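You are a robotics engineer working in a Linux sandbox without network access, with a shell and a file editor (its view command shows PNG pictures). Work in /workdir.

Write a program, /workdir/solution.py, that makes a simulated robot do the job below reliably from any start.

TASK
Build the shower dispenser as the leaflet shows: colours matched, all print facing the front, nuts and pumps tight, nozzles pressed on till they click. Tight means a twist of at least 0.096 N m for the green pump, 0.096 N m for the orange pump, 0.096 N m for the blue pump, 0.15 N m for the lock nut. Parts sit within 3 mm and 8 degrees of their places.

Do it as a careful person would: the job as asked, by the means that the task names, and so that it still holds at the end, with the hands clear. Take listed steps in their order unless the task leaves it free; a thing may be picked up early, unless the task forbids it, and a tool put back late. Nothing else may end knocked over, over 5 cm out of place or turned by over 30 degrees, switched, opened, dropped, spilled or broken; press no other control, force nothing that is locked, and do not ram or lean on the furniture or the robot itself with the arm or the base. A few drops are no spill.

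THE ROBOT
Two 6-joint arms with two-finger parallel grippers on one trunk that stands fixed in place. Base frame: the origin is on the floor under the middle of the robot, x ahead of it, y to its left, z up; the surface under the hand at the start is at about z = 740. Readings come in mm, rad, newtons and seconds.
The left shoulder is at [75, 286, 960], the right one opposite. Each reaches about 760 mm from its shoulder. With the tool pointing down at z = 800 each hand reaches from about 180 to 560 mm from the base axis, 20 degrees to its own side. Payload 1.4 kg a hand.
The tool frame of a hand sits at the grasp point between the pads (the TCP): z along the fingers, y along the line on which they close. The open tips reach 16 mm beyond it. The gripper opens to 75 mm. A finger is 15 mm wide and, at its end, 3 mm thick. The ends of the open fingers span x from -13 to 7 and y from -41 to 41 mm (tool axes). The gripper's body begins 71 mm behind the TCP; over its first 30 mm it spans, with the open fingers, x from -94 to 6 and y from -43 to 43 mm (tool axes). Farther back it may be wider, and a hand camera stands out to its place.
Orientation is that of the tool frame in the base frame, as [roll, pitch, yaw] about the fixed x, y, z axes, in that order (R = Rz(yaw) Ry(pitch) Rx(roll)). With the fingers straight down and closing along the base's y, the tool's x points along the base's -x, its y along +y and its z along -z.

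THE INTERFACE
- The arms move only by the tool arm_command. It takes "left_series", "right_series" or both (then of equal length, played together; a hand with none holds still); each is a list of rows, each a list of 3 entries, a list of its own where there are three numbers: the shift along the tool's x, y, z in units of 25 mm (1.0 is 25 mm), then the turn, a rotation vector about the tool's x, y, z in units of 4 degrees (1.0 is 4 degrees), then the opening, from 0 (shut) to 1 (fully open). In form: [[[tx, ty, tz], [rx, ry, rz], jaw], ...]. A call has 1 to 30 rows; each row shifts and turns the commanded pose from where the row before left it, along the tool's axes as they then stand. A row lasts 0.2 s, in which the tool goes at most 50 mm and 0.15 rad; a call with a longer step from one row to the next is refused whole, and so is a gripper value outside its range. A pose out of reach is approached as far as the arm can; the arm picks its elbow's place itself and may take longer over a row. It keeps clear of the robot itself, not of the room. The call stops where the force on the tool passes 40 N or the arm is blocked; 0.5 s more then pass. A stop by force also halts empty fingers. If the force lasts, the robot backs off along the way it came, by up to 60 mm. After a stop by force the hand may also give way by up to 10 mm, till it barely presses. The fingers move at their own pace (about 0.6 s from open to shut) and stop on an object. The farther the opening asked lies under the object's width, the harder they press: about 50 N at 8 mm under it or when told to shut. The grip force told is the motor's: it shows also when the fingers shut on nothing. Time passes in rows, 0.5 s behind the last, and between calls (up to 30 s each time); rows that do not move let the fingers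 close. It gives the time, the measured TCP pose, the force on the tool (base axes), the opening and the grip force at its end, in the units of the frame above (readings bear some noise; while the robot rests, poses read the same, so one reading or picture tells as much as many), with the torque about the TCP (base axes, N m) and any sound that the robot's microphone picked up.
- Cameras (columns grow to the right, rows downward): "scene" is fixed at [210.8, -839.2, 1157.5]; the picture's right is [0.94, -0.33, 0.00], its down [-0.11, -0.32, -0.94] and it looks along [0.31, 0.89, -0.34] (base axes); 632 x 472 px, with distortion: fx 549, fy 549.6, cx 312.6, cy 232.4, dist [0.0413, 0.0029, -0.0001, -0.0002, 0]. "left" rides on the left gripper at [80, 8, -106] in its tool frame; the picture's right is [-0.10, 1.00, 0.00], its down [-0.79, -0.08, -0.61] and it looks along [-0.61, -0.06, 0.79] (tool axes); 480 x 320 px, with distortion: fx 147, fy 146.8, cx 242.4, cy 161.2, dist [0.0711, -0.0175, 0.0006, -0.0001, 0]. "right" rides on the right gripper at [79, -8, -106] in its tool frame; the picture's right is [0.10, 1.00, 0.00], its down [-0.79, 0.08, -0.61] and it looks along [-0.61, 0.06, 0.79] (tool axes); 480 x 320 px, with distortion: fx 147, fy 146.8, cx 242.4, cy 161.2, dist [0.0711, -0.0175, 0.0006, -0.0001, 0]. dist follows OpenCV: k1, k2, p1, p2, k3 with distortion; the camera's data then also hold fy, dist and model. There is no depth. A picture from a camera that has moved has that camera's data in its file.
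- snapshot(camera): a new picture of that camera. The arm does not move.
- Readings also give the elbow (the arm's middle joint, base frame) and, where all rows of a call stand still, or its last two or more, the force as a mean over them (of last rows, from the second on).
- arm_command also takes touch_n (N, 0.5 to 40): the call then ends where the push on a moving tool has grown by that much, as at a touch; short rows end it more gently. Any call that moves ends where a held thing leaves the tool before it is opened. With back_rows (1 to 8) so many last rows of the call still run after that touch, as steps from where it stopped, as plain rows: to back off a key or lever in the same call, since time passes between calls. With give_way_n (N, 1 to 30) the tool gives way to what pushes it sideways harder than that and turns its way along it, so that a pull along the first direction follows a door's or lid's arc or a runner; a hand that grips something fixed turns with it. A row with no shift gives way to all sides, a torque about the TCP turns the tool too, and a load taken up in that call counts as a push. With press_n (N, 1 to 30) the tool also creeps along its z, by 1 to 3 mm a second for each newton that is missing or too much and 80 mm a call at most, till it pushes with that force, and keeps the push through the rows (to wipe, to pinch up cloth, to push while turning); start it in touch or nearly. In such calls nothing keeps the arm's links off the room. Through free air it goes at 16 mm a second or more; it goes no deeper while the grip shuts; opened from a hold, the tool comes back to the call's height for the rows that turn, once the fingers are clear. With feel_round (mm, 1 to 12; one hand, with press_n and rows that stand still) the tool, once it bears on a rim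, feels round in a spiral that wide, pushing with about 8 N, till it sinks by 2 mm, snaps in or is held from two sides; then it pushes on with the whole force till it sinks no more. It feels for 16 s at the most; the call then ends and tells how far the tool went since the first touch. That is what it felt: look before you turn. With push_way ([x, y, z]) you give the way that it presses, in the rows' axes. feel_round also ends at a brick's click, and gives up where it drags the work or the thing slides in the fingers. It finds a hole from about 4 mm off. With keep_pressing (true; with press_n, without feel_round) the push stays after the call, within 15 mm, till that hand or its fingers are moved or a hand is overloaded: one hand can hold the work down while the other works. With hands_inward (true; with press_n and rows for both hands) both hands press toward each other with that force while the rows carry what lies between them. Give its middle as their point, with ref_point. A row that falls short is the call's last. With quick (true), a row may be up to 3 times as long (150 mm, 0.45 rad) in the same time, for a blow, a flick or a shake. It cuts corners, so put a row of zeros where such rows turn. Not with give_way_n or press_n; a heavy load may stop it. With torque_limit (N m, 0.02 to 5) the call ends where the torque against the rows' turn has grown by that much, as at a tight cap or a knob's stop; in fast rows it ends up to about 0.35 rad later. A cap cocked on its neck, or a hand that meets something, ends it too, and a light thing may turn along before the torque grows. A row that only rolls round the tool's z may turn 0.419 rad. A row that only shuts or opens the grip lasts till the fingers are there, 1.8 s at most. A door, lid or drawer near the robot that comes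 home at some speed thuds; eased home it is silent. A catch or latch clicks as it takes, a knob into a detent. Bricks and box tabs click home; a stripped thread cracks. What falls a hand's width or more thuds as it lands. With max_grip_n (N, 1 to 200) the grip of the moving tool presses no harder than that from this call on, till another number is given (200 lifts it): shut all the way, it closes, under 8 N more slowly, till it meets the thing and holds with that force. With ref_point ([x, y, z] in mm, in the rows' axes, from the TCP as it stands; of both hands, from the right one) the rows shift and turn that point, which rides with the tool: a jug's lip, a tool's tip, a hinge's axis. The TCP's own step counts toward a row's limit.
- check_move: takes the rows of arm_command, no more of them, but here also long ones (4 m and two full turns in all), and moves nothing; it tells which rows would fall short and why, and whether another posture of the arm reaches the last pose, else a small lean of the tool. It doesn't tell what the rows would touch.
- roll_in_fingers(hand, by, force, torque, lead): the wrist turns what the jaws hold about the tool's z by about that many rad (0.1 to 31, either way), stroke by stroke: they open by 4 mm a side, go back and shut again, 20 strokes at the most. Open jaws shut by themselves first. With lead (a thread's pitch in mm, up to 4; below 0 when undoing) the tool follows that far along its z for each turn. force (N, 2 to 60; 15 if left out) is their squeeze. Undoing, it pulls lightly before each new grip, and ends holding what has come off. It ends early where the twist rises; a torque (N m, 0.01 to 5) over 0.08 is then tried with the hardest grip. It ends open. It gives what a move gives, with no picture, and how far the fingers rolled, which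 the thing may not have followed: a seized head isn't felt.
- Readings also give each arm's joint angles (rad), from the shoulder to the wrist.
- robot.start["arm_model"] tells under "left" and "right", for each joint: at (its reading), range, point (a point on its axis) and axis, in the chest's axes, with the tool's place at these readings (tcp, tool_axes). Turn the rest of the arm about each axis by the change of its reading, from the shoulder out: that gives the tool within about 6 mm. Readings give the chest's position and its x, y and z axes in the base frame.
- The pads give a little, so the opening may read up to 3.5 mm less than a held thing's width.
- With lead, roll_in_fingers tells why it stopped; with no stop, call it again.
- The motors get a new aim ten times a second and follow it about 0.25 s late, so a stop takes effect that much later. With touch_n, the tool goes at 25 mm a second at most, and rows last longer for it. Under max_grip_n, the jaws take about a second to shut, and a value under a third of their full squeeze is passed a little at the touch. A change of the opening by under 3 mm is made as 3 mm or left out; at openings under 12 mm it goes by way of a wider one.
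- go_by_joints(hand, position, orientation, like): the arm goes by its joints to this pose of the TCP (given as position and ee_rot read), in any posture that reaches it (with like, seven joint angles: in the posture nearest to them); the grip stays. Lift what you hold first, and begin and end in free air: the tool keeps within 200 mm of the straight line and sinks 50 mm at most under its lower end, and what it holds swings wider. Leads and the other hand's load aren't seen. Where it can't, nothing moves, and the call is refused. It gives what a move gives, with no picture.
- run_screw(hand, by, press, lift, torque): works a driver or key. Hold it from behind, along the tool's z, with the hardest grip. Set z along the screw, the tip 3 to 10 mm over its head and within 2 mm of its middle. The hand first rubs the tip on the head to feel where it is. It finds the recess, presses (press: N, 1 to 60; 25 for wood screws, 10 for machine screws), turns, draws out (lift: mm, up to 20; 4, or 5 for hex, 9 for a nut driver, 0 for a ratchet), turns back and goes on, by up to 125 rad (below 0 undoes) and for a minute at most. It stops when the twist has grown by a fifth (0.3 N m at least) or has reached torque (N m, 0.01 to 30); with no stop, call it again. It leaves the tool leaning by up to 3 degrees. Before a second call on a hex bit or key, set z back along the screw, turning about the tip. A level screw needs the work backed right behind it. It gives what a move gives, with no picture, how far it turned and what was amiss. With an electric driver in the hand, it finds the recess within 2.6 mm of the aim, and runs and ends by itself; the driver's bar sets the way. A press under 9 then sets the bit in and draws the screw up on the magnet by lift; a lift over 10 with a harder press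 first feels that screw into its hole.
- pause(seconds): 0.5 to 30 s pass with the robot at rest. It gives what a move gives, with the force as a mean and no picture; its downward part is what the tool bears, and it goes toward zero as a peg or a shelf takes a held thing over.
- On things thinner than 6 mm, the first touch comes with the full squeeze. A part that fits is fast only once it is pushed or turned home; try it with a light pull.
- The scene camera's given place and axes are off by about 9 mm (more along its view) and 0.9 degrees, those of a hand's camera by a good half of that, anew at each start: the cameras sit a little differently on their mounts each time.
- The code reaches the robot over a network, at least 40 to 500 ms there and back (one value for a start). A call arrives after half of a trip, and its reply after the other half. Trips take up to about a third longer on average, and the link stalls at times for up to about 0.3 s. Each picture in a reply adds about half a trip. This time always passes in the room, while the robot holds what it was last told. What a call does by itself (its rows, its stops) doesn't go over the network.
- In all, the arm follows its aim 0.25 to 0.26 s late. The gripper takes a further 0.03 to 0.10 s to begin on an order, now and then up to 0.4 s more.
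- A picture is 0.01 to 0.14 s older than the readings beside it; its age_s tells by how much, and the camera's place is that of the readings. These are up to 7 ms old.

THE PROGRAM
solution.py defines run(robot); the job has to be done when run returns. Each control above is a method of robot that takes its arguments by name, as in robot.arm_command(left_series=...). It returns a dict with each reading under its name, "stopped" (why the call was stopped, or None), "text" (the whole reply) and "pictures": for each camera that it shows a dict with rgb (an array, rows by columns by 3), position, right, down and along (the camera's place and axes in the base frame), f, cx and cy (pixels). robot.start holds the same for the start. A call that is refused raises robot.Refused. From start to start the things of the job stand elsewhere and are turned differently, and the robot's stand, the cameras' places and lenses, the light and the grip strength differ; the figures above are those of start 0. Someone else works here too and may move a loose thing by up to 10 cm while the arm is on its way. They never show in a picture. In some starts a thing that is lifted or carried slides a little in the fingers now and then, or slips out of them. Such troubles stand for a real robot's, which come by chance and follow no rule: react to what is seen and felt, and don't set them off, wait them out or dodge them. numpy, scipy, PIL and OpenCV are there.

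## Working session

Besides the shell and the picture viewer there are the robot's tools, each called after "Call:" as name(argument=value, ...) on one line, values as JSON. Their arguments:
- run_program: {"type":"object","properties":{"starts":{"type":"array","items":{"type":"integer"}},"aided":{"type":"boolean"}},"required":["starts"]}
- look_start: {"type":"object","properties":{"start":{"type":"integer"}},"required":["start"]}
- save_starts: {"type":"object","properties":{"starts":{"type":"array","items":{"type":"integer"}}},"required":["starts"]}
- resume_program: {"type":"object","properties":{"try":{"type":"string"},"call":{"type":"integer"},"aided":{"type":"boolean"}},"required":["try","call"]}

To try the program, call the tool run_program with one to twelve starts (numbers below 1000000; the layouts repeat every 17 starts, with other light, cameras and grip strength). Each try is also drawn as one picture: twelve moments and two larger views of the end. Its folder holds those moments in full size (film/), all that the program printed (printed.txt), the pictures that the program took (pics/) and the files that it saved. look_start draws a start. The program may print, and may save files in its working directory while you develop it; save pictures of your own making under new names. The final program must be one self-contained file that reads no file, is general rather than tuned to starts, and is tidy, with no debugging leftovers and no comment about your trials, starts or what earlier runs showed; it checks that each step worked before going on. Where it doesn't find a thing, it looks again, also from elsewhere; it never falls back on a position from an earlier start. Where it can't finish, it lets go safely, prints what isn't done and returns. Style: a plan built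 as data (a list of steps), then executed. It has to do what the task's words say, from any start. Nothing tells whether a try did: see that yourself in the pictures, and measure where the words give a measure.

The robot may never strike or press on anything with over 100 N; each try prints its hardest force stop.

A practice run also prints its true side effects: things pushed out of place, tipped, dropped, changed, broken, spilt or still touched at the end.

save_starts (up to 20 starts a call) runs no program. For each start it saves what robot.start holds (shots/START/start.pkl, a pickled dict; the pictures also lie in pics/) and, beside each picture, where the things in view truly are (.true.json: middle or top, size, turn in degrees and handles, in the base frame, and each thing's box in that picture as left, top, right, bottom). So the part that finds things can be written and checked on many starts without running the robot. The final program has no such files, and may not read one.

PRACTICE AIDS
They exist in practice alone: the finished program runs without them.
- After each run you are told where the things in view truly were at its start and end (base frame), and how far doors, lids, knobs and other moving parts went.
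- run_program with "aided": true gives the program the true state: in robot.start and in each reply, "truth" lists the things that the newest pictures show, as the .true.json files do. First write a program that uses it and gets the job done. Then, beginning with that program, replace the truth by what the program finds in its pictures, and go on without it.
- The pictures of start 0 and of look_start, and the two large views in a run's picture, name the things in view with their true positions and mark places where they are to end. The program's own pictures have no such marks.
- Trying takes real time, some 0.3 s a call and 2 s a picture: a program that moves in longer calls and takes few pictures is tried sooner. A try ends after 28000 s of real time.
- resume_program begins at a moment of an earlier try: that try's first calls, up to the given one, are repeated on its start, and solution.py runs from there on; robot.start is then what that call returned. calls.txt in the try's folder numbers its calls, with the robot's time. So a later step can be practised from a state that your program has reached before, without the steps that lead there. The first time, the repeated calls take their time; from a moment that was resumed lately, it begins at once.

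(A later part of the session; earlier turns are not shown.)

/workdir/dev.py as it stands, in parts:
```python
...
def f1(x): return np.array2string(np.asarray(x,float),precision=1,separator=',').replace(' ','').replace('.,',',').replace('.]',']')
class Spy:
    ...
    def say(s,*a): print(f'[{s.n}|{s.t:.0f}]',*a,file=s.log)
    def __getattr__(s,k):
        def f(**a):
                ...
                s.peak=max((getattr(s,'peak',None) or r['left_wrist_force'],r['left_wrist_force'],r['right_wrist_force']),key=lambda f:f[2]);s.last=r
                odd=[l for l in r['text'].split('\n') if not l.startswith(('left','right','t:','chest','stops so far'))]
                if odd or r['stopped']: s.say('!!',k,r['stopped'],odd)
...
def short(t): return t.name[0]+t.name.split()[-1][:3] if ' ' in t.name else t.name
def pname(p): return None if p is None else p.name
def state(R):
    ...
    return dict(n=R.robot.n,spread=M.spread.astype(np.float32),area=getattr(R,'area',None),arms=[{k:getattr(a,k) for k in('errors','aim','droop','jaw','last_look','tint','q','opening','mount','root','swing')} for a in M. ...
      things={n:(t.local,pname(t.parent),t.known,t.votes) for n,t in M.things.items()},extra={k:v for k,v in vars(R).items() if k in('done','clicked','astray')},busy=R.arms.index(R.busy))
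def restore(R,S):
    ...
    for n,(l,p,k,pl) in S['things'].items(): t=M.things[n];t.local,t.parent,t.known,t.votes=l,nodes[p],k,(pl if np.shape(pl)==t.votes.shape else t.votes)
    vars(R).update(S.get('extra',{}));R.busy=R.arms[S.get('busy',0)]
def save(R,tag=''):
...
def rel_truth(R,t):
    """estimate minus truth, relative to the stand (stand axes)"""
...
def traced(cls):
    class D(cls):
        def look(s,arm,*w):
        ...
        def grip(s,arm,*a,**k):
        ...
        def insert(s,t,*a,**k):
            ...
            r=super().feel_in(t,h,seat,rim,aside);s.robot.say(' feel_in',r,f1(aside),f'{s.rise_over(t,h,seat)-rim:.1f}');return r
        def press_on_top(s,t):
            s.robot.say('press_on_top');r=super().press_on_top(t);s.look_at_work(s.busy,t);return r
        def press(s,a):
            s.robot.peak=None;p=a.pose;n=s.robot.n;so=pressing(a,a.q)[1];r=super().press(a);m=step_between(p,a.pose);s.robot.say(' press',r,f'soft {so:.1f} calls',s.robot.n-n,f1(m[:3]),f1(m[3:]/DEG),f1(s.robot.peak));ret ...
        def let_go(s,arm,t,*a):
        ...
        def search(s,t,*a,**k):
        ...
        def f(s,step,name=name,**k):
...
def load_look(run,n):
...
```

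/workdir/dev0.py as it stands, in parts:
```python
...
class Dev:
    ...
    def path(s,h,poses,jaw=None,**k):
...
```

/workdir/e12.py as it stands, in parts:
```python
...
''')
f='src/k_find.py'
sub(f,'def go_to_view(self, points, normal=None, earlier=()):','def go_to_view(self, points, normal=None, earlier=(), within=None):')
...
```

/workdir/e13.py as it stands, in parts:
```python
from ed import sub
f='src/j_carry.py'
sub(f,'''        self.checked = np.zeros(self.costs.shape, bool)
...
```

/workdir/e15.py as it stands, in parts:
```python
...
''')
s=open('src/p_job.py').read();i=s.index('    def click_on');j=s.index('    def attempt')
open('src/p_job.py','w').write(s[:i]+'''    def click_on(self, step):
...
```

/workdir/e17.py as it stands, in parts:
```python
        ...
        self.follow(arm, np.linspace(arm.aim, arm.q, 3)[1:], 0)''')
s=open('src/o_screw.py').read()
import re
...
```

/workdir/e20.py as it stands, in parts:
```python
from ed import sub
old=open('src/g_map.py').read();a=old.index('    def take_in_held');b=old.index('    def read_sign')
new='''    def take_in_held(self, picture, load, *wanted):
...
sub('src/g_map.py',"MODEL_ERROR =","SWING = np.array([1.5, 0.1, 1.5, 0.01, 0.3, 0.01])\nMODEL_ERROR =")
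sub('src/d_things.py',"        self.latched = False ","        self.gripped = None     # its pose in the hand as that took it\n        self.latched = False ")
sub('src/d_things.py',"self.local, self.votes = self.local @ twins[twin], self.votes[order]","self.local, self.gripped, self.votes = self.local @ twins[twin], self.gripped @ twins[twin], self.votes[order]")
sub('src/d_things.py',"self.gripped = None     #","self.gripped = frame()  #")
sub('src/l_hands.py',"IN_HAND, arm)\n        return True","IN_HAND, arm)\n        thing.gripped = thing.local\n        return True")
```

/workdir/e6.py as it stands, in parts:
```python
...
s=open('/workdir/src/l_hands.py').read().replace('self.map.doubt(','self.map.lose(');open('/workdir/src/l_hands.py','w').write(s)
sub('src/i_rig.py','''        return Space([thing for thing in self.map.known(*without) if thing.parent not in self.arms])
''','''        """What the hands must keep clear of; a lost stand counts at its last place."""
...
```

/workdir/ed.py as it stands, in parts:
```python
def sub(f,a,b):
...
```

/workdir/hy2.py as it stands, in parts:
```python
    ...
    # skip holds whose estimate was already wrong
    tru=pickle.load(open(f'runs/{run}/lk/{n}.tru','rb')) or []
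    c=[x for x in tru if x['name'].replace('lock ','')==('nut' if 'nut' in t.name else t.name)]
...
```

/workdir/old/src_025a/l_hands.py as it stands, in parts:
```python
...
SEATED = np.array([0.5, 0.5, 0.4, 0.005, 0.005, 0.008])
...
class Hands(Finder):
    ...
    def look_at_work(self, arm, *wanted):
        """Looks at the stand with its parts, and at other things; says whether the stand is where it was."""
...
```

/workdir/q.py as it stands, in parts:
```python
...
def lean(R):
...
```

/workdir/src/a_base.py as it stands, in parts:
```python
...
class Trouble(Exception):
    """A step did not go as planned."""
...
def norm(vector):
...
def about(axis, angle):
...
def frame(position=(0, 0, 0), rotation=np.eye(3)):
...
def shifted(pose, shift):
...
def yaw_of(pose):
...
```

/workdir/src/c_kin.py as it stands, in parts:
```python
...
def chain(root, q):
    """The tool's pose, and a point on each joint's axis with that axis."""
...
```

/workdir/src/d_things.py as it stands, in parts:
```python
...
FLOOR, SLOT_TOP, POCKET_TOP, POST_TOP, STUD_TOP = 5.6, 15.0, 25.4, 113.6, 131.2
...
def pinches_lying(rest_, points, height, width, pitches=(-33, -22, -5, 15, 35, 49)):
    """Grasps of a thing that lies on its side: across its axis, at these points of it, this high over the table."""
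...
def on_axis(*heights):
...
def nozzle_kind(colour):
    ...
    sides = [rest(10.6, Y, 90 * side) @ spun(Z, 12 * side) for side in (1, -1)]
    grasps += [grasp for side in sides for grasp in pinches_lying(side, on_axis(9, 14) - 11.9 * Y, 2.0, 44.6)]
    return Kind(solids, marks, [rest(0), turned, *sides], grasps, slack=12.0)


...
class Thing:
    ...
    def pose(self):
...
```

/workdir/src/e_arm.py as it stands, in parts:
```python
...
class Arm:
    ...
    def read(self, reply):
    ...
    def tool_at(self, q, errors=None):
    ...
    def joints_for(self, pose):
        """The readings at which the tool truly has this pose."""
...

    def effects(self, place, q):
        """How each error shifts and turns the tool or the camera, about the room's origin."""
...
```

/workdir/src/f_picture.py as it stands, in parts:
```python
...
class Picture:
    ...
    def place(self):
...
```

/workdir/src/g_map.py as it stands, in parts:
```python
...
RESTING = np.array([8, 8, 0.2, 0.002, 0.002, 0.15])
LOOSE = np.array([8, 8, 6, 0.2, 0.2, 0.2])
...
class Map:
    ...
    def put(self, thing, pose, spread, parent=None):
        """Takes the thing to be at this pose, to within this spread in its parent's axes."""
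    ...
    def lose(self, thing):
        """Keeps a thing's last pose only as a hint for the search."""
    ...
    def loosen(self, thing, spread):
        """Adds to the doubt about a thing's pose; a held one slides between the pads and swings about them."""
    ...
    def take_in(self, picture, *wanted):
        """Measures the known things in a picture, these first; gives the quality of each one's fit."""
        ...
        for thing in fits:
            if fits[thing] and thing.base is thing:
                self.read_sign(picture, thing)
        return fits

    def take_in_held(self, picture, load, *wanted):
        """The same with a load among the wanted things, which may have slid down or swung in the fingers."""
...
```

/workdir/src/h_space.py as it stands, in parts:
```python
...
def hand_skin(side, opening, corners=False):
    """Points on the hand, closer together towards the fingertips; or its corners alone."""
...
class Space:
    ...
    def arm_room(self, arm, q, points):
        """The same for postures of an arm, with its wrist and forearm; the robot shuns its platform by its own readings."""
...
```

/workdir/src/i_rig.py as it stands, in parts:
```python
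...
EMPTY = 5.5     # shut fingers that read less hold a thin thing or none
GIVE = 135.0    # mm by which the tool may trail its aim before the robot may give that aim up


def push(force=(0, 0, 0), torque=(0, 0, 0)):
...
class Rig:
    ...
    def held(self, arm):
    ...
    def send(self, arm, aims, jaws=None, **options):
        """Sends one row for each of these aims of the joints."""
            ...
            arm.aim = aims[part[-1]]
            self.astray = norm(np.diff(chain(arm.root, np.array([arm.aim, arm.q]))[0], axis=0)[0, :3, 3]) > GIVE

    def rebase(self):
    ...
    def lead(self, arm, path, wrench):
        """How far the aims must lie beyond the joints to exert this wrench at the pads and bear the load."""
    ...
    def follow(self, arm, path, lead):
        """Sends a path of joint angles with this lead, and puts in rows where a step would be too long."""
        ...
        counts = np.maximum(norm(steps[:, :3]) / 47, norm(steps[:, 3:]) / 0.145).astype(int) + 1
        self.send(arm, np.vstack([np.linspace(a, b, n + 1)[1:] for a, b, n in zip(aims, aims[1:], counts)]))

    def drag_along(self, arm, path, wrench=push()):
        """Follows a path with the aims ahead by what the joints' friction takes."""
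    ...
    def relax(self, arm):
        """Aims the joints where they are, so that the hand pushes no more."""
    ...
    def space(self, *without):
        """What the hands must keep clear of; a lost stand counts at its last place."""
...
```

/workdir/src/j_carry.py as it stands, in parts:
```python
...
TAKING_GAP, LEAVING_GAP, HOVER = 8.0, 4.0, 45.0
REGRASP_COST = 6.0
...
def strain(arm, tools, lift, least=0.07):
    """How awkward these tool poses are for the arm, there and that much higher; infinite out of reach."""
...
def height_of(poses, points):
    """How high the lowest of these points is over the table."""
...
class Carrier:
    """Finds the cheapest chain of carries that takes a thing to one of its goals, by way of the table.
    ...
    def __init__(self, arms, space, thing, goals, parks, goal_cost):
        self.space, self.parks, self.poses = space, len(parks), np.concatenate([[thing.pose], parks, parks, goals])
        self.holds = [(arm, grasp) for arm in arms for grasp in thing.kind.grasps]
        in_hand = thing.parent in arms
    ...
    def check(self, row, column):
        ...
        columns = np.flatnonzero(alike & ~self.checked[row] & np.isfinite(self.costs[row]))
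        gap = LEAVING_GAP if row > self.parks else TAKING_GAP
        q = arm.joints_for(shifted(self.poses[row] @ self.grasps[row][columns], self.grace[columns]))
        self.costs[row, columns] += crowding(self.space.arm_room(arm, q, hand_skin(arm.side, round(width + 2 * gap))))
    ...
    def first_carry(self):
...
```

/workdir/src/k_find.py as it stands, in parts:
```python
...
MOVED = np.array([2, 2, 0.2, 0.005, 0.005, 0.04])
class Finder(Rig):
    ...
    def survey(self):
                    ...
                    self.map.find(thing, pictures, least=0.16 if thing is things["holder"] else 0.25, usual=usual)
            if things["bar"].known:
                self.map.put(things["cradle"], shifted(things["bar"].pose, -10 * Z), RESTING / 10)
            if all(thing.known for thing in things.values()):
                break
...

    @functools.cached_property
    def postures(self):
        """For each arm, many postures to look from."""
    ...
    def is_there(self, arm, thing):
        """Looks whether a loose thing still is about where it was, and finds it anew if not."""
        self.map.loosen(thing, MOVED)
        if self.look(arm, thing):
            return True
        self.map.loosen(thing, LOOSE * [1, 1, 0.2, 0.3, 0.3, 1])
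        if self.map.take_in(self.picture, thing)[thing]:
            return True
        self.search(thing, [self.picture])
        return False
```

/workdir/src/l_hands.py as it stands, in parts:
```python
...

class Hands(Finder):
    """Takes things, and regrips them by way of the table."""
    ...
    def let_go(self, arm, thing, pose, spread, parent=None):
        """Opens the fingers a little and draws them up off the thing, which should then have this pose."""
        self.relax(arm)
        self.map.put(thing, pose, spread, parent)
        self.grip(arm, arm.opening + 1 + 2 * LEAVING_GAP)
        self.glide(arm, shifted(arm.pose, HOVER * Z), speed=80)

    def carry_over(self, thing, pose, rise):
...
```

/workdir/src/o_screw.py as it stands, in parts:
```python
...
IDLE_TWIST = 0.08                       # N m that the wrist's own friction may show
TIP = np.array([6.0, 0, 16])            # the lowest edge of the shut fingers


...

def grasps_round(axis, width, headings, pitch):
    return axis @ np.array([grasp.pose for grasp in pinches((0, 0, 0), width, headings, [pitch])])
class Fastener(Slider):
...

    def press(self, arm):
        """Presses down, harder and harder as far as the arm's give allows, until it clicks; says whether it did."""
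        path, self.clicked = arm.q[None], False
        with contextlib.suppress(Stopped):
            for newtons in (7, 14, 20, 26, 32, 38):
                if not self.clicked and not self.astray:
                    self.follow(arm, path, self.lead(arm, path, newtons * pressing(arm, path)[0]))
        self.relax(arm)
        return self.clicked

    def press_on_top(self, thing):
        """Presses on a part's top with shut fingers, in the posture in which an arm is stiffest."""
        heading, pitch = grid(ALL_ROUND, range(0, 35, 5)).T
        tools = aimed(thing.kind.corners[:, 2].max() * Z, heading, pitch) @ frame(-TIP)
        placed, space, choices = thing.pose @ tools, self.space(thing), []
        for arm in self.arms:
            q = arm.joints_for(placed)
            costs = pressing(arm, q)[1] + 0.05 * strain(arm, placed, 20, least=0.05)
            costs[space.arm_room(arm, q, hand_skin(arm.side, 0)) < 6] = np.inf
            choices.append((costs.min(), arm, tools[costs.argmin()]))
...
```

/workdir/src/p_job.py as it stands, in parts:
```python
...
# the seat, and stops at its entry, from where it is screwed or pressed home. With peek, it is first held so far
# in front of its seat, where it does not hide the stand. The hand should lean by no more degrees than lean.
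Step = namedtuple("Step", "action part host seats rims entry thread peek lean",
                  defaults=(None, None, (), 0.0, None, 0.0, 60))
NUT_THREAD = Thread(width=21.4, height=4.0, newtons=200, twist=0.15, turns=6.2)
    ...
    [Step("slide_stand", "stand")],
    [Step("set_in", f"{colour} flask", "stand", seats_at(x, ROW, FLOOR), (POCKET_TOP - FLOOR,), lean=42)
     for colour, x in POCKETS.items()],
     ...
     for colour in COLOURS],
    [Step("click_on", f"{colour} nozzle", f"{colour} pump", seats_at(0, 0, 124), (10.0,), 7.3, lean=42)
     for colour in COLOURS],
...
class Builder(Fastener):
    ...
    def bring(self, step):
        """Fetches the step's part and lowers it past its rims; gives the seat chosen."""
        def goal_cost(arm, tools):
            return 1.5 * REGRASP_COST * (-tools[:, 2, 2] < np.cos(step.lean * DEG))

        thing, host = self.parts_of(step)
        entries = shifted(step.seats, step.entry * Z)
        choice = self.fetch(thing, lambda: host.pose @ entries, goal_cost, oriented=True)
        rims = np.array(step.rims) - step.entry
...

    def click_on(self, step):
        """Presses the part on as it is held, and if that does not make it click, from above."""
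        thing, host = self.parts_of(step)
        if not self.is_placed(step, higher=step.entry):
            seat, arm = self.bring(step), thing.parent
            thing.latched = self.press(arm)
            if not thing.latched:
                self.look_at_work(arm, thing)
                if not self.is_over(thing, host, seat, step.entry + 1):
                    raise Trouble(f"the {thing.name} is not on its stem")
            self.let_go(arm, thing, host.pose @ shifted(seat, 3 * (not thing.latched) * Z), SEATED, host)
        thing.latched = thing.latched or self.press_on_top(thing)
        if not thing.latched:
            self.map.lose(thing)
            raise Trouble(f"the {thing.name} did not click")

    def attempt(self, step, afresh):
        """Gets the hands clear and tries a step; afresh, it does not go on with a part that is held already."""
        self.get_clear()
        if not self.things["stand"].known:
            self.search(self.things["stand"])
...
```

```bash
cd /workdir && cat > /tmp/a.py <<'E'
import sys; sys.path.insert(0,'/workdir')
from dev import *
import glob
np.set_printoptions(linewidth=200)
for run in ['1037','1039','1041','1045','1046','1047','1048','1050']:
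    run='029_start'+run
    n=max(int(f.split('/')[-1][:-4]) for f in glob.glob(f'runs/{run}/lk/*.pkl'))
    R,P=load_look(run,n);print(run,f1(R.things['stand'].pose[:2,3]),round(yaw_of(R.things['stand'].pose)/DEG))
    for c in COLOURS:
        t=R.things[c+' nozzle'];pose=R.things[c+' pump'].pose@frame(131*Z);pose=frame(pose[:3,3],R.things['stand'].pose[:3,:3])
        G=np.array([g.pose for g in t.kind.grasps[:70]]);T=pose@G;sp=R.space(t);o=[]
        for a in R.arms:
            q=a.joints_for(T);s=pressing(a,q)[1];st=strain(a,T,45);room=sp.arm_room(a,q,hand_skin(a.side,30))
            ok=np.isfinite(st)&(room>=3);k=np.argsort(np.where(ok,s,99))
            o.append(f"{a.name[0]} n{ok.sum()} n<4.4:{(ok&(s<4.4)).sum()} "+' '.join(f"{s[i]:.1f}(h{round(yaw_of(T[i]@frame(rotation=DOWN))/DEG)}p{round(np.arccos(-T[i,2,2])/DEG)}s{st[i]:.1f})" for i in k[:2] if ok[i]))
        print('  ',c[0],' | '.join(o))
E
python3 /tmp/a.py
```

```text
029_start1037 [483.1,-0.5] -90
   g l n20 n<4.4:5 3.8(h15p20s1.6) 3.8(h0p20s1.0) | r n9 n<4.4:0 5.9(h15p30s1.9) 6.1(h30p30s1.2)
   o l n13 n<4.4:0 4.7(h15p30s2.2) 5.0(h0p30s0.9) | r n15 n<4.4:0 4.5(h30p20s1.9) 4.9(h-15p30s1.2)
   b l n7 n<4.4:0 6.3(h0p40s1.2) 6.3(h15p50s1.4) | r n21 n<4.4:6 3.8(h-30p20s1.7) 3.9(h-15p20s1.0)
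029_start1039 [466.6,2.5] -88
   g l n23 n<4.4:9 3.5(h-28p10s2.1) 3.5(h-13p10s2.2) | r n8 n<4.4:0 5.4(h32p30s1.4) 5.9(h2p40s1.0)
   o l n18 n<4.4:3 4.2(h2p20s1.7) 4.3(h-13p20s1.1) | r n14 n<4.4:1 4.4(h-14p30s1.5) 4.6(h-29p40s2.2)
   b l n10 n<4.4:0 5.6(h17p40s2.2) 5.7(h-14p30s1.1) | r n20 n<4.4:9 3.6(h-13p20s1.3) 3.6(h2p20s0.9)
029_start1041 [438.8,-17.5] -92
   g l n20 n<4.4:12 3.4(h13p21s1.4) 3.4(h-2p21s0.9) | r n11 n<4.4:0 4.5(h-2p31s1.2) 4.7(h13p31s0.8)
   o l n13 n<4.4:3 3.9(h13p31s1.7) 4.1(h-2p31s0.8) | r n20 n<4.4:10 3.5(h-17p20s1.8) 3.6(h-2p21s1.0)
   b l n8 n<4.4:0 4.8(h-32p30s1.4) 5.3(h-2p41s1.0) | r n24 n<4.4:17 3.1(h-2p11s1.6) 3.1(h13p11s1.4)
029_start1045 [482.5,71.3] -91
   g l n21 n<4.4:8 3.4(h-16p10s2.1) 3.4(h29p20s0.9) | r n2 n<4.4:0 8.1(h14p50s1.3) 8.8(h29p50s1.1)
   o l n19 n<4.4:6 3.7(h14p20s1.2) 3.7(h-1p20s0.9) | r n5 n<4.4:0 6.7(h14p40s1.0) 6.9(h-1p50s1.0)
   b l n14 n<4.4:0 4.5(h14p30s1.3) 4.6(h29p40s1.6) | r n11 n<4.4:0 4.9(h-1p30s1.3) 5.2(h14p30s0.8)
029_start1046 [444.2,71.9] -89
   g l n25 n<4.4:16 3.0(h-29p10s0.8) 3.0(h-14p10s0.8) | r n5 n<4.4:0 7.0(h16p40s1.3) 7.1(h1p50s1.2)
   o l n23 n<4.4:12 3.3(h-29p10s1.7) 3.3(h-14p10s1.7) | r n11 n<4.4:0 5.2(h1p30s2.1) 5.4(h-14p40s1.7)
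   b l n17 n<4.4:5 3.8(h1p20s1.3) 3.8(h-14p20s0.9) | r n19 n<4.4:4 4.0(h1p20s1.4) 4.1(h16p20s1.0)
029_start1047 [433.9,-42.8] -92
   g l n21 n<4.4:8 3.6(h28p20s1.5) 3.6(h13p20s0.9) | r n16 n<4.4:4 3.8(h13p20s1.7) 3.8(h28p20s1.2)
   o l n15 n<4.4:2 4.2(h-17p20s1.7) 4.3(h-32p20s1.3) | r n21 n<4.4:13 3.4(h-32p20s1.9) 3.4(h28p20s0.6)
   b l n9 n<4.4:0 5.6(h-17p30s2.1) 5.9(h-32p30s1.1) | r n27 n<4.4:20 3.0(h28p10s0.9) 3.0(h13p10s1.0)
029_start1048 [419.3,-86.5] -91
   g l n18 n<4.4:6 3.7(h14p20s2.3) 3.8(h-1p20s1.2) | r n21 n<4.4:13 3.4(h-31p20s1.7) 3.4(h-16p20s0.9)
   o l n11 n<4.4:0 4.8(h-1p30s1.9) 5.0(h14p40s2.0) | r n26 n<4.4:19 3.0(h-31p10s1.2) 3.0(h-16p10s1.0)
   b l n5 n<4.4:0 6.6(h-16p40s1.3) 6.8(h-1p50s1.3) | r n26 n<4.4:19 2.7(h-31p0s1.5) 2.7(h-31p10s0.7)
029_start1050 [448.2,-40.4] -90
   g l n21 n<4.4:6 3.8(h30p20s1.8) 3.9(h15p20s1.0) | r n20 n<4.4:1 4.2(h-15p20s2.5) 4.4(h0p20s1.2)
   o l n14 n<4.4:0 4.7(h-30p20s2.2) 4.9(h15p30s1.9) | r n27 n<4.4:12 3.6(h30p10s1.1) 3.6(h15p10s1.2)
   b l n7 n<4.4:0 6.3(h-30p30s1.8) 6.5(h0p40s1.4) | r n27 n<4.4:13 3.2(h-30p0s1.6) 3.2(h30p10s0.6)
```

```bash
cd /workdir && cat > e21.py <<'E'
from ed import sub
import re
# aims given up by the robot
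sub('src/i_rig.py','''        self.send(arm, np.vstack([np.linspace(a, b, n + 1)[1:] for a, b, n in zip(aims, aims[1:], counts)]))
''','''        self.send(arm, np.vstack([np.linspace(a, b, n + 1)[1:] for a, b, n in zip(aims, aims[1:], counts)]))
        self.astray |= arm.distance_to(path[-1]) > SHORT
''')
sub('src/i_rig.py','''            self.astray = norm(np.diff(chain(arm.root, np.array([arm.aim, arm.q]))[0], axis=0)[0, :3, 3]) > GIVE
''','''            self.astray = arm.distance_to(arm.aim) > GIVE
''')
sub('src/i_rig.py','''GIVE = 135.0    # mm by which the tool may trail its aim before the robot may give that aim up
''','''GIVE = 135.0    # mm by which the tool may trail its aim before the robot may give that aim up
SHORT = 30.0    # the same for the end of its path
''')
sub('src/e_arm.py','''    def effects(self, place, q):''','''    def distance_to(self, q):
        """How far the tool is from where these readings put it."""
        return norm((self.tool_at(q) - self.pose)[:3, 3])

    def effects(self, place, q):''')
# signs of held things
sub('src/g_map.py','''            if fits[thing] and thing.base is thing:
''','''            if fits[thing] and (thing.parent is None or (thing.parent in self.arms and not thing.sure)):
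''')
# lying nozzle
sub('src/d_things.py','pinches_lying(side, on_axis(9, 14) - 11.9 * Y','pinches_lying(side, on_axis(14) - 11.9 * Y')
# wider opening on the table
sub('src/j_carry.py','''        gap = LEAVING_GAP if row > self.parks else TAKING_GAP
''','''        gap = LEAVING_GAP if row > self.parks and height_of(self.poses[row], self.corners) > 1 else TAKING_GAP
''')
sub('src/j_carry.py','''        self.space, self.parks, self.poses = space, len(parks), np.concatenate([[thing.pose], parks, parks, goals])
''','''        self.space, self.corners = space, thing.kind.corners
        self.parks, self.poses = len(parks), np.concatenate([[thing.pose], parks, parks, goals])
''')
sub('src/l_hands.py','''        self.relax(arm)
        self.map.put(thing, pose, spread, parent)
        self.grip(arm, arm.opening + 1 + 2 * LEAVING_GAP)
''','''        self.map.put(thing, pose, spread, parent)
        self.relax(arm)
        self.grip(arm, arm.opening + 1 + 2 * (LEAVING_GAP if parent else TAKING_GAP))
''')
# is_there
sub('src/k_find.py','''        self.map.loosen(thing, MOVED)
        if self.look(arm, thing):
            return True
        self.map.loosen(thing, LOOSE * [1, 1, 0.2, 0.3, 0.3, 1])
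        if self.map.take_in(self.picture, thing)[thing]:
            return True
''','''        good = thing.kind.least + 0.12
        self.map.loosen(thing, MOVED)
        if self.look(arm, thing) and self.fits[thing] > good:
            return True
        self.map.loosen(thing, LOOSE * [1, 1, 0.2, 0.3, 0.3, 1])
        if (self.map.take_in(self.picture, thing)[thing] or 0) > good:
            return True
''')
# holder
sub('src/k_find.py','''            if things["bar"].known:
                self.map.put(things["cradle"], shifted(things["bar"].pose, -10 * Z), RESTING / 10)
''','''            self.place_supports()
''')
sub('src/k_find.py','''    @functools.cached_property
    def postures(self):''','''    def place_supports(self):
        """The wood under the bar and under the nameplates is best told from what rests on it."""
        bar, plates = self.things["bar"], [self.things[f"{colour} nameplate"] for colour in COLOURS]
        if bar.known:
            self.map.put(self.things["cradle"], shifted(bar.pose, -10 * Z), RESTING / 10)
        if all(plate.known for plate in plates):
            middle = min(plates, key=lambda plate: sum(norm(plate.middle - other.middle) for other in plates))
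            self.map.put(self.things["holder"], frame([*middle.middle[:2], TABLE], about(Z, yaw_of(middle.pose))), RESTING / 10)

    @functools.cached_property
    def postures(self):''')
# pressing
s=open('src/o_screw.py').read()
s=s[:s.index('    def press(self, arm):')]+'''    def press(self, arm):
        """Presses down, harder and harder as far as the arm's give allows, until it clicks; says whether it did."""
        path, self.clicked = arm.q[None], False
        with contextlib.suppress(Stopped):
            for newtons in (4, 9, 14, 20, 26, 32, 38):
                if not self.clicked and not self.astray and arm.distance_to(path[0]) < 10:
                    self.follow(arm, path, self.lead(arm, path, newtons * pressing(arm, path)[0]))
        self.astray = True
        with contextlib.suppress(Stopped):
            self.rebase()
        return self.clicked

    def grip_in_place(self, thing):
        """Grips a part where it sits, in the posture in which an arm is stiffest."""
        carry = Carrier(self.arms, self.space(thing), thing, thing.pose[None], np.zeros((0, 4, 4)), give_cost).first_carry()
        if not carry or not self.close_on(thing, carry.arm, carry.grasp):
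            self.map.lose(thing)
            raise Trouble(f"the {thing.name} could not be gripped where it sits")
'''
open('src/o_screw.py','w').write(s)
sub('src/o_screw.py','''TIP = np.array([6.0, 0, 16])            # the lowest edge of the shut fingers
''','')
sub('src/o_screw.py','''def grasps_round(''','''def give_cost(arm, tools):
    """The cost of an arm's being too soft to press hard with its tool at these poses."""
    return 5 * np.maximum(pressing(arm, arm.joints_for(tools))[1] - 3.5, 0)


def grasps_round(''')
s=open('src/p_job.py').read()
a,b=s.index('    def click_on(self, step):'),s.index('    def attempt(')
s=s[:a]+'''    def click_on(self, step):
        thing, host = self.parts_of(step)
        if thing.latched:
            return
        if self.is_placed(step, higher=step.entry):
            self.grip_in_place(thing)
        else:
            self.bring(step)
        arm, seat = thing.parent, step.seats[0]
        thing.latched = self.press(arm)
        if not thing.latched:
            self.look_at_work(arm, thing)
            if not self.is_over(thing, host, seat, step.entry + 1):
                raise Trouble(f"the {thing.name} is not on its stem")
        self.let_go(arm, thing, host.pose @ shifted(seat, 3 * (not thing.latched) * Z), SEATED, host)
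        if not thing.latched:
            self.map.lose(thing)
            raise Trouble(f"the {thing.name} did not click")

'''+s[b:]
open('src/p_job.py','w').write(s)
sub('src/p_job.py','''        def goal_cost(arm, tools):
            return 1.5 * REGRASP_COST * (-tools[:, 2, 2] < np.cos(step.lean * DEG))

''','')
sub('src/p_job.py','lambda: host.pose @ entries, goal_cost, oriented=True','lambda: host.pose @ entries, step.cost, oriented=True')
sub('src/p_job.py','''The hand should lean by no more degrees than lean.
Step = namedtuple("Step", "action part host seats rims entry thread peek lean",
                  defaults=(None, None, (), 0.0, None, 0.0, 60))''','''The cost rates the hand's poses at the seat.
Step = namedtuple("Step", "action part host seats rims entry thread peek cost",
                  defaults=(None, None, (), 0.0, None, 0.0, lean_cost(60)))''')
sub('src/p_job.py','(POCKET_TOP - FLOOR,), lean=42)','(POCKET_TOP - FLOOR,), cost=lean_cost(42))')
sub('src/p_job.py','(10.0,), 7.3, lean=42)','(10.0,), 7.3, cost=give_cost)')
sub('src/l_hands.py','''class Hands(Finder):''','''def lean_cost(degrees):
    """A cost of tool poses that lean by more than so much."""
    return lambda arm, tools: 1.5 * REGRASP_COST * (-tools[:, 2, 2] < np.cos(degrees * DEG))


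class Hands(Finder):''')
sub('dev.py','''        def press_on_top(s,t):
            s.robot.say('press_on_top');r=super().press_on_top(t);s.look_at_work(s.busy,t);return r
''','''        def grip_in_place(s,t):
            s.robot.say('grip_in_place');return super().grip_in_place(t)
        def rebase(s):
            if s.astray: s.robot.say(' rebase',*[round(a.distance_to(a.aim)) for a in s.arms])
            return super().rebase()
''')
sub('dev.py',"things={n:(t.local,pname(t.parent),t.known,t.votes) for n,t in M.things.items()},","things={n:(t.local,pname(t.parent),t.known,t.votes) for n,t in M.things.items()},gripped={n:t.gripped for n,t in M.things.items()},")
sub('dev.py',"    vars(R).update(S.get('extra',{}))","    for n,g in S.get('gripped',{}).items(): M.things[n].gripped=g\n    vars(R).update(S.get('extra',{}))")
sub('dev.py',"('left','right','t:','chest','stops so far')","('left','right','t:','chest','stops so far',' stops so far')") if False else None
E
PYTHONPATH=. python3 e21.py && cat dry.py | head -60; cat drop.py | head -50; grep -n "stops so far" dev.py | cut -c1-80
```

```text
# kinematic dry run of the whole job on the true layouts
from lay import *
class Dry(Builder):
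    t=0;looks=0;log=None;hits=None;width=0
    def call(s,c,**a): s.t+=.75;return None
    def look(s,arm,*w): s.t+=.4;s.looks+=1;s.fits={t:1 for t in s.things.values()};return True
    def follow(s,arm,path,lead):
        path=np.array(path);n=len(path);s.t+=.75+.2*n
        if leeway(path).min()<0: s.log.append(f'LIMIT{leeway(path).min():.2f}')
        if s.check:
            pts=s.skin(arm)[::3];qs=np.vstack([arm.q,path]);qs=np.vstack([qs[1:],(qs[1:]+qs[:-1])/2]);W=apply(arm.tool_at(qs),pts).reshape(-1,3);nh=len(hand_skin(arm.side,30))//3
            hand=np.tile(np.arange(len(pts))<nh-30,len(qs))
            for th in s.map.known():
                if th.parent is arm: continue
                m=(norm(W-th.middle)<th.kind.radius)&(hand|s.moving)
                if m.any() and (d:=depth_in(th.kind,apply(inverse(th.pose),W[m])))>.3: s.log.append(f'HIT {short(th)} {d:.0f}')
        arm.q=arm.aim=path[-1]
    moving=False;check=False
    def drive(s,*a,**k): s.moving=True;super().drive(*a,**k);s.moving=False
    def ease(s,arm,pose,*a,**k):
        if pose[2,3]<arm.pose[2,3]-1 and (l:=s.held(arm)) and hasattr(s,'floor'): pose=shifted(pose,Z*max(0,s.floor-(pose@l.local)[2,3]))
        super().ease(arm,pose,*a,**k)
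    def insert(s,t,h,seat,d): s.floor=(h.pose@seat)[2,3];super().insert(t,h,seat,d)
    def slot_in(s,t,h,seat,d): s.floor=(h.pose@seat)[2,3];super().slot_in(t,h,seat,d)
    def grope(s,t,h,poses,**k):
        super().grope(t,h,shifted(poses,Z*('nozzle' in t.name)*(1.5 if len(poses)==1 else -1.2)))
    def settle(s,arm,pose,*a,**k): s.ease(arm,pose,*a,**k)
    def relax(s,arm): s.t+=1.1
    def grip(s,arm,o,n=200): arm.jaw=o/75;arm.opening=o if o else s.width;s.t+=1.2
    def close_on(s,t,arm,g):
        s.width=g.width;s.floor=TABLE;T=t.pose@g.pose;s.log.append(f"{short(t)}:{arm.name[0].upper()}{round(np.arccos(-T[2,2])/DEG)}")
        arm.opening=min(g.width+16,75);return super().close_on(t,arm,g)
    def set_down(s,t,p): s.log.append('park');s.floor=p[2,3];super().set_down(t,p)
    def slide_along(s,st,pl): s.ghosts+=list(pose_at(pl[::3]));super().slide_along(st,pl);s.log.append(f'>{f1(st.pose[:2,3].round())}{yaw_of(st.pose)/DEG:.0f}')
    def winding(s,a,w): r=super().winding(a,w);s.log.append(f'w{r.arm.name[0].upper()}{r.pitch}/{r.arc:.0f}');s.turned=0;s.width=w;r.arm.opening=w+16;return r
    def stroke(s,axis,th,w,back,arc):
        s.turned+=arc;s.t+=2.4+.2*(back+arc)/22;w.arm.opening=th.width;w.arm.q=w.arm.aim=w.arm.joints_for(grasps_round(axis,th.width,[w.heading-arc],w.pitch)[0]);return s.turned>360*th.turns
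    def press(s,a): s.t+=3;s.log.append(f'soft{pressing(a,a.q)[1]:.1f}');s.width=0;return not s.held(a)
def dry(st,check=False,edit=None,stages=None):
    R=world(st,Dry);R.log=[];R.ghosts=[];R.check=check;t0=time.time()
    for a in R.arms: a.q=a.aim=a.resting
    R.astray=False
    for t in R.things.values(): t.votes[0]=2
    if edit: edit(R)
    im0=R
    left=R.carry_out(PLAN[:stages])
    print(st,f'{R.t:.0f}s {R.looks}pics cpu{time.time()-t0:.0f}',*R.log,'LEFT' if left else '',*[s.part for s in left[:1]],flush=True);return R
if __name__=='__main__':
    sts=eval(sys.argv[1]);stages=int(sys.argv[2]);ims=[]
    for st in sts:
        R=dry(st,len(sys.argv)>3,stages=stages);ims.append(draw(R,R.ghosts))
    mont(ims,4,labels=list(sts))
# kinematic test of taking fallen things to their seats
from dry import *
def trial(part,k,seed,st=1):
    rng=np.random.default_rng(seed);R=world(st,Dry);R.log=[];R.ghosts=[];R.astray=False
    for a in R.arms: a.q=a.aim=a.resting
    for t in R.things.values(): t.votes[0]=2
    S=R.things['stand'];S.local=pose_at(np.array([rng.uniform(405,450),rng.uniform(-60,60),FACING]))
    for stage in PLAN[1:]:
        if any(s.part==part for s in stage): step=[s for s in stage if s.part==part][0];break
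        for s in stage: R.map.put(R.things[s.part],R.things[s.host].pose@s.seats[0],SEATED,R.things[s.host])
    t=R.things[part];sp=R.space(t);rest_=t.kind.rests[k] if k>=0 else t.kind.rests[0]@t.kind.sign.twins[1]
    while True:
        p=frame((rng.uniform(270,520),rng.uniform(-330,330),0),about(Z,rng.uniform(0,6.28)))@rest_
        if sp.room(shifted(p[None],2*Z),kind_skin(t.kind))[0]>=16: break
    t.local=p;t0=time.time()
    try: R.bring(step);ok=True
    except Trouble as e: ok=False;R.log.append(str(e)[:22])
    return ok,f"{p[0,3]:.0f},{p[1,3]:.0f} "+' '.join(x.split(':')[-1] for x in R.log if x!='park')+f' {time.time()-t0:.0f}s'
if __name__=='__main__':
    for part,k in eval(sys.argv[1]):
        rs=[trial(part,k,seed) for seed in range(int(sys.argv[2]))];print(part,k,sum(r[0] for r in rs),'|',' | '.join(r[1] for r in rs),flush=True)
14:                odd=[l for l in r['text'].split('\n') if not l.startswith(('l
```

```bash
cd /workdir && python3 - <<'E'
s=open('dry.py').read()
s=s.replace("s.width=0;return not s.held(a)","s.np=getattr(s,'np',0)+1;return s.np!=1\n    def search(s,t,*a,**k): t.known=True")
open('dry.py','w').write(s)
E
(timeout 550 python3 dry.py "[0,8]" 7 c 2>&1 | cut -c1-900) & (timeout 550 python3 dry.py "[11,15]" 7 c 2>&1 | cut -c1-900); wait
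```

```text
green nozzle, attempt 1: the green nozzle did not click
11 915s 121pics cpu24 gfla:L25 park stand:L30 >[412,-84]-90 gfla:L25 ofla:L25 bfla:R35 gnam:L20 park gnam:L50 onam:L10 park onam:L45 bnam:L20 park bnam:R45 bar:R20 fnut:R20 wL10/225 snut:R10 wR0/232 gpum:R30 wR10/225 opum:R20 wR0/225 bpum:R20 wR0/225 gnoz:R40 soft4.0 gnoz:R20 soft3.4 onoz:R30 soft3.4 bnoz:R10 soft2.7 
green nozzle, attempt 1: the green nozzle did not click
15 913s 117pics cpu19 stand:R10 >[468,-42]-90 gfla:L25 ofla:R35 bfla:R25 gnam:L10 park gnam:L50 onam:L10 park onam:L45 bnam:L20 park bnam:R45 bar:R20 fnut:R30 wL10/195 snut:R10 wR0/232 gpum:R40 wR30/135 opum:R30 wR20/158 bpum:R30 wR10/218 gnoz:R30 soft4.7 gnoz:L20 soft4.0 onoz:R20 soft3.7 bnoz:R20 soft3.5 
green nozzle, attempt 1: the green nozzle did not click
0 911s 115pics cpu22 bnoz:R20 park stand:R10 >[510,-28]-128 stand:R10 >[440,-56]-90 gfla:L25 ofla:L35 bfla:L35 gnam:L50 onam:L45 bnam:L45 bar:R10 fnut:R30 wL10/218 snut:R10 wR0/232 gpum:R30 wR20/150 opum:R30 wR10/218 bpum:R30 wR0/232 gnoz:R30 soft4.3 gnoz:L20 soft3.8 onoz:R20 soft3.4 bnoz:R20 park bnoz:R10 soft3.1 
green nozzle, attempt 1: the green nozzle did not click
8 951s 123pics cpu25 fnut:R10 park bnoz:R10 park stand:L20 >[552,56]-34 stand:L20 >[482,14]-90 gfla:L60 park gfla:L25 ofla:L25 bfla:L42 gnam:L50 onam:L45 bnam:L45 bar:L30 fnut:L20 wL10/225 snut:R20 wR10/202 gpum:R40 wL10/158 opum:R40 wR30/120 bpum:R40 wR20/150 gnoz:R10 park gnoz:L20 soft3.7 gnoz:L20 soft3.7 onoz:R30 soft5.2 bnoz:R20 soft4.0 
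```

```bash
cd /workdir && cat sld.py | head -30; cat > rh.py <<'E'
# replay of held looks: previous state + this picture
from dev import *
import glob
def replay(run,n0,n1):
    ns=sorted(int(f.split('/')[-1][:-4]) for f in glob.glob(f'runs/{run}/lk/*.pkl'));ns=[n for n in ns if n0<=n<=n1]
    R,_=load_look(run,ns[0]);R.robot=type('S',(),{})()
    for t in R.things.values(): t.gripped=t.local
    for n in ns[1:]:
        R2,P2=load_look(run,n);a=R.arms[P2.arm.side<0];a.q=P2.q;a.opening=P2.arm.opening;load=R.held(a)
        if not load or not R2.held(P2.arm): break
        P2.arm=a;P2.place();R.robot.truth=R2.robot=pickle.load(open(f'runs/{run}/lk/{n}.tru','rb'))
        built=R.built();R.map.loosen(built[0],MOVED/5);t0=time.time()
        fits=R.map.take_in_held(P2,load,*dict.fromkeys([*built,load]))
        R2.robot=R.robot
        print(run[-4:],n,short(load),f'{fits[load] or 0:.2f}',rel_truth(R,load),'was',rel_truth(R2,R2.things[load.name]).split('err')[-1],f'{time.time()-t0:.1f}s')
if __name__=='__main__':
    for a in eval(sys.argv[1]): replay(*a)
E
python3 rh.py "[('029_start1050',694,704)]"; python3 lg.py 029_start1044 296 313 | grep "take\| r \| l " | cut -c1-110;  python3 lg.py 029_start1043 520 545 | grep "take\| r \| l " | cut -c1-110
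```

```text
from dev import *
class Rb: start=pickle.load(open('/workdir/shots/0/start.pkl','rb'))
R=Builder(Rb);cnt=defaultdict(int)
for run in sorted(sum([glob.glob(f'runs/{k}*') for k in sys.argv[1:]],[])):
    ns=sorted(int(os.path.basename(f)[:-4]) for f in glob.glob(run+'/lk/*.pkl'));prev={}
    for n in ns:
        S,side,*_=pickle.load(open(f'{run}/lk/{n}.pkl','rb'));tru=pickle.load(open(f'{run}/lk/{n}.tru','rb')) or []
        try: restore(R,S)
        except Exception as e: print(run,e);break
        a=R.arms[side<0];t=R.held(a)
        if not t: prev={};continue
        c=[x for x in tru if x['name'].replace('lock ','')==('nut' if 'nut' in t.name else t.name)]
        if not c: continue
        pts=apply(t.pose,t.kind.corners);mid=(pts.min(0)+pts.max(0))/2 if tilt_of(t.pose)>.5 else t.middle
        x=min(c,key=lambda x:norm(x['centre']-mid));T=truth_poses(tru)
        e=apply(inverse(a.pose),mid);tr=apply(inverse(a.pose),x['centre'])
        if t.name in prev:
            de,dt=e-prev[t.name][0],tr-prev[t.name][1]
            if norm(de)>3.5 or norm(dt)>4.5: print(run[5:8],run[-4:],n,short(t),'est',f1(de),'true',f1(dt.round()),'down',f1(-a.pose[2,:3]),'tilt',x['tilt'],round(tilt_of(t.pose)/DEG),'FALSE' if norm(de-dt)>4 else '')
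        else: cnt[t.name.split()[-1]]+=1
        prev={t.name:(e,tr)}
print(dict(cnt))
1050 696 bnoz 0.47 true[64,-6,188]y4t1 err[-0.1,-0.7,1.5] was [-1.4,3.4,-4.7] 0.5s
1050 698 bnoz 0.46 true[66,-10,184]y4t22 err[-1.1,0.3,1.7] was [-1.9,2.9,-7.1] 0.5s
1050 700 bnoz 0.45 true[65,-8,185]y4t23 err[-0.8,-0.2,1.9] was [-1.7,2.5,-7.1] 0.5s
1050 702 bnoz 0.00 true[66,-9,183]y5t23 err[-0.6,0.3,2] was [-2.1,5.2,-8.2] 0.4s
1050 704 bnoz 0.46 true[63,-10,181]y4t18 err[-0.9,-0.9,1.7] was [-2.6,4.8,-7.9] 0.4s
300  r stand:.96 bnam:-1.00 true[61.8,-32.8,20]y0t0 err[0.1,-0.3,-0.9]
300 take second nut right [212.1,-370.5,739.9] head -25 pitch 15 w 21.4
302  r snut:.74 true[252.2,-246.1,8]y22t0 err[-0.7,-0,-0.7]
307  r snut:.65 true[257.2,-245.9,51]y21t1 err[-0.1,0.2,-0.1]
309  r stand:.85 snut:.67 true[115.7,8.1,154]y-46t1 err[2.5,-0.1,-8.8]
311  r stand:.90 snut:.67 true[106.7,7.6,151]y-46t7 err[4.6,-0.4,-9.2]
313  r stand:.99 snut:.84 true[103.7,8.4,156]y-47t10 err[9,-0.7,-10.7]
523  r stand:.61 fnut:.69 true[-105.8,8.7,135]y114t0 err[-4.9,2,16.1]
525  r stand:.59 fnut:.73 true[-105.8,8.7,135]y114t0 err[-4.8,1.8,16.1]
527  r stand:.62 fnut:.67 true[-105.8,8.7,135]y114t0 err[-4.5,1.6,16.2]
529  r fnut:.68 true[-105.8,8.7,135]y114t0 err[-4.3,1.4,16.3]
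535  r stand:.69 fnut:.70 true[-105.8,7.7,135]y113t0 err[-3.9,2.4,16.4]
537  r stand:.68 fnut:.69 true[-105.7,8.5,135]y113t0 err[-4.1,1.4,16.4]
539  r stand:.72 fnut:.69 true[-105.7,8.5,135]y113t0 err[-4.2,1.5,16.4]
541  r stand:.70 fnut:.68 true[-105.7,8.5,135]y114t0 err[-4.2,1.5,16.4]
```

```bash
cd /workdir && python3 lg.py 029_start1043 470 523 | grep "take\|fnut" | cut -c1-100 | head -12; python3 sld.py 029 | cut -c1-150
```

```text
483 take bar right [327.9,-51.9,750] head 91 pitch 30 w 40
501 take first nut right [399.7,-169.4,739.7] head 23 pitch 40 w 21.4
503  r fnut:.68 true[136.5,-87.4,8]y79t0 err[0.9,0.3,1]
507  r fnut:.59 true[138.5,-88.4,51]y78t0 err[0.9,0.5,1.4]
509  r fnut:.67 true[-103.9,8.8,158]y116t1 err[0.9,-0.3,0.4]
511  r stand:.68 fnut:.62 true[-103.9,8.8,143]y116t1 err[0.9,0.3,0.9]
513  r stand:.67 fnut:.69 true[-105.9,7.8,135]y116t0 err[-4.6,3,15.6]
515  r stand:.56 fnut:.68 true[-105.9,7.8,135]y116t0 err[-4.7,3.4,15.9]
517  r fnut:.69 true[-105.9,7.8,135]y116t0 err[-4.8,2.9,16.1]
523  r stand:.61 fnut:.69 true[-105.8,8.7,135]y114t0 err[-4.9,2,16.1]
029 1037 141 gfla est [0.3,-0,0.2] true [1,-5,-0] down [0.3,0,1] tilt 1 1 FALSE
029 1037 160 ofla est [-0.2,-0,0.3] true [-2,4,2] down [0.4,-0,0.9] tilt 1 1 FALSE
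029 1037 191 bfla est [-1.4,0,-0.3] true [-8,4,3] down [0.6,-0,0.8] tilt 3 2 FALSE
029 1039 115 gfla est [-0.1,0.2,-0.1] true [5,4,-3] down [0.4,-0,0.9] tilt 1 0 FALSE
029 1039 289 fnut est [0.1,0,-0.3] true [-3,-4,5] down [0.6,-0,0.8] tilt 1 0 FALSE
029 1039 398 gpum est [-0,-0.1,-0.1] true [-4,-1,4] down [0.6,0,0.8] tilt 1 0 FALSE
029 1039 546 gnoz est [0.9,-0.1,1.4] true [-6,-4,1] down [0.2,-0,1] tilt 0 10 FALSE
029 1039 561 gnoz est [0.2,0,-0.3] true [-4,5,2] down [0.5,-0,0.9] tilt 1 0 FALSE
029 1041 55 gfla est [0.1,0.1,0] true [18,11,8] down [0.4,0,0.9] tilt 2 1 FALSE
029 1041 488 gpum est [-3.9,0.2,2.1] true [0,1,1] down [0.6,-0,0.8] tilt 2 3 FALSE
029 1043 125 gfla est [-0.9,-0,-0.4] true [5,0,0] down [-0.4,-0,0.9] tilt 1 1 FALSE
029 1043 383 bnam est [2.4,-0.2,-3.7] true [-0,-0,-2] down [0.7,0,0.7] tilt 2 11 
029 1043 458 bnam est [0.1,-0,-0.2] true [7,-0,-1] down [0.3,0,1] tilt 89 92 FALSE
029 1043 472 bnam est [-0,-0,0.1] true [-3,2,-4] down [0.8,-0,0.5] tilt 1 0 FALSE
029 1043 513 fnut est [-15,-0.1,-6.5] true [0,0,-1] down [0.7,0,0.7] tilt 0 1 FALSE
029 1044 76 gfla est [-0,-0.1,-0.4] true [6,16,-4] down [0.4,-0,0.9] tilt 1 0 FALSE
029 1044 135 bfla est [-4,0,1.4] true [-10,3,2] down [0.3,0,1] tilt 4 4 FALSE
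029 1044 259 fnut est [0.1,-0,-0.1] true [-9,4,6] down [0.5,-0,0.9] tilt 0 0 FALSE
029 1044 309 snut est [-6.4,-0.1,8.3] true [6,-7,2] down [-0.3,0,1] tilt 1 8 FALSE
029 1044 313 snut est [-3.9,0.1,2.3] true [0,1,0] down [-0.1,0,1] tilt 10 23 FALSE
029 1044 317 snut est [0.9,0.1,-1.9] true [-14,-9,-4] down [-0.4,0,0.9] tilt 11 1 FALSE
029 1045 137 gfla est [-0.1,0,0.2] true [-5,-1,1] down [0.3,0,1] tilt 1 1 FALSE
029 1045 203 bfla est [-0.5,-0.1,-0.4] true [7,0,2] down [-0.4,-0,0.9] tilt 0 0 FALSE
029 1045 655 gnoz est [0,-0,-0] true [1,7,-2] down [0.8,0,0.7] tilt 1 0 FALSE
029 1046 139 bfla est [-0.3,-0,0.5] true [-4,3,-0] down [0.6,-0,0.8] tilt 0 0 FALSE
029 1046 537 opum est [-0.4,-0.1,0.2] true [-4,-1,3] down [0.5,0,0.8] tilt 1 1 FALSE
029 1047 97 bfla est [0.2,0.1,-0.4] true [-4,4,1] down [0.6,0,0.8] tilt 1 1 FALSE
029 1047 198 bnam est [0.3,0,-0] true [5,-1,-2] down [0.7,0,0.7] tilt 7 0 FALSE
029 1047 548 gnoz est [0.1,-0,-0] true [4,4,-3] down [0.6,-0,0.8] tilt 2 1 FALSE
029 1047 577 onoz est [0.2,-0,-0.3] true [-1,-5,-0] down [0.5,-0,0.9] tilt 1 1 FALSE
029 1048 69 gfla est [-0.3,-0.1,0.2] true [2,5,-1] down [0.4,-0,0.9] tilt 1 0 FALSE
029 1048 110 bfla est [-0.1,-0.1,-0] true [5,3,-2] down [0.4,-0,0.9] tilt 0 0 FALSE
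029 1048 330 fnut est [-0.3,0,0.1] true [-2,-3,2] down [0.3,0,0.9] tilt 1 1 FALSE
029 1048 371 snut est [-9.7,-0.2,0.9] true [-2,-1,0] down [0.2,-0,1] tilt 1 10 FALSE
029 1048 387 snut est [4.4,-0,6.3] true [1,0,-0] down [0.2,-0,1] tilt 16 0 FALSE
029 1048 765 bnoz est [-2.5,-0.2,4.9] true [-1,0,-1] down [0.3,-0,0.9] tilt 1 3 FALSE
029 1048 782 bnoz est [-5,-0.2,2.7] true [-6,-0,7] down [0.3,0,1] tilt 78 24 FALSE
029 1048 804 bnoz est [-3.4,-0,6] true [-0,0,0] down [0.2,-0,1] tilt 1 6 FALSE
029 1050 69 gfla est [-3.1,0.1,-3.8] true [-3,-0,-5] down [0.4,-0,0.9] tilt 2 1 
029 1050 250 onam est [0.2,-0,0.1] true [5,1,-1] down [0.8,-0,0.6] tilt 2 0 FALSE
029 1050 534 opum est [-3.6,0.1,2.2] true [-3,1,1] down [0.4,0,0.9] tilt 1 4 
029 1050 696 bnoz est [-0.8,0.1,7.6] true [-0,-0,0] down [0.5,-0,0.9] tilt 1 21 FALSE
029 1050 716 bnoz est [-1.6,-0,-0.6] true [-9,1,10] down [-0.1,0,1] tilt 50 18 FALSE
029 1050 719 bnoz est [-8,-1.1,8.3] true [-1,-1,0] down [0.2,-0,1] tilt 66 45 FALSE
029 1050 736 bnoz est [-3.8,-0.5,7.1] true [1,1,0] down [0.2,-0,1] tilt 3 6 FALSE
029 1050 755 bnoz est [-17.8,-0.2,24] true [-10,-1,9] down [-0.2,0.1,1] tilt 49 9 FALSE
029 1050 758 bnoz est [-1.5,0.2,3.3] true [0,1,-1] down [-0.3,0,0.9] tilt 40 1 FALSE
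029 1052 59 gfla est [3.7,1.4,-8.3] true [0,6,-0] down [-0.7,-0,0.7] tilt 1 1 FALSE
029 1052 84 ofla est [-0.4,-0.2,0.4] true [6,-1,-6] down [0.6,-0,0.8] tilt 1 1 FALSE
029 1052 112 bfla est [0.2,-0.2,0.2] true [3,5,-2] down [0.4,-0,0.9] tilt 0 0 FALSE
029 1052 186 gnam est [-0.2,0,-0.1] true [-4,-2,1] down [0.8,-0,0.7] tilt 89 90 FALSE
029 1053 101 ofla est [-0.9,-0.1,-0] true [4,3,1] down [-0.4,-0,0.9] tilt 1 1 FALSE
029 1053 433 bnam est [0.3,-0.1,0.1] true [-0,7,-1] down [0.6,0,0.8] tilt 90 91 FALSE
029 1053 447 bnam est [0.3,0,-0.2] true [1,-5,2] down [0.8,-0,0.5] tilt 0 1 FALSE
{'flask': 52, 'nameplate': 71, 'bar': 12, 'nut': 23, 'pump': 26, 'nozzle': 33}
```

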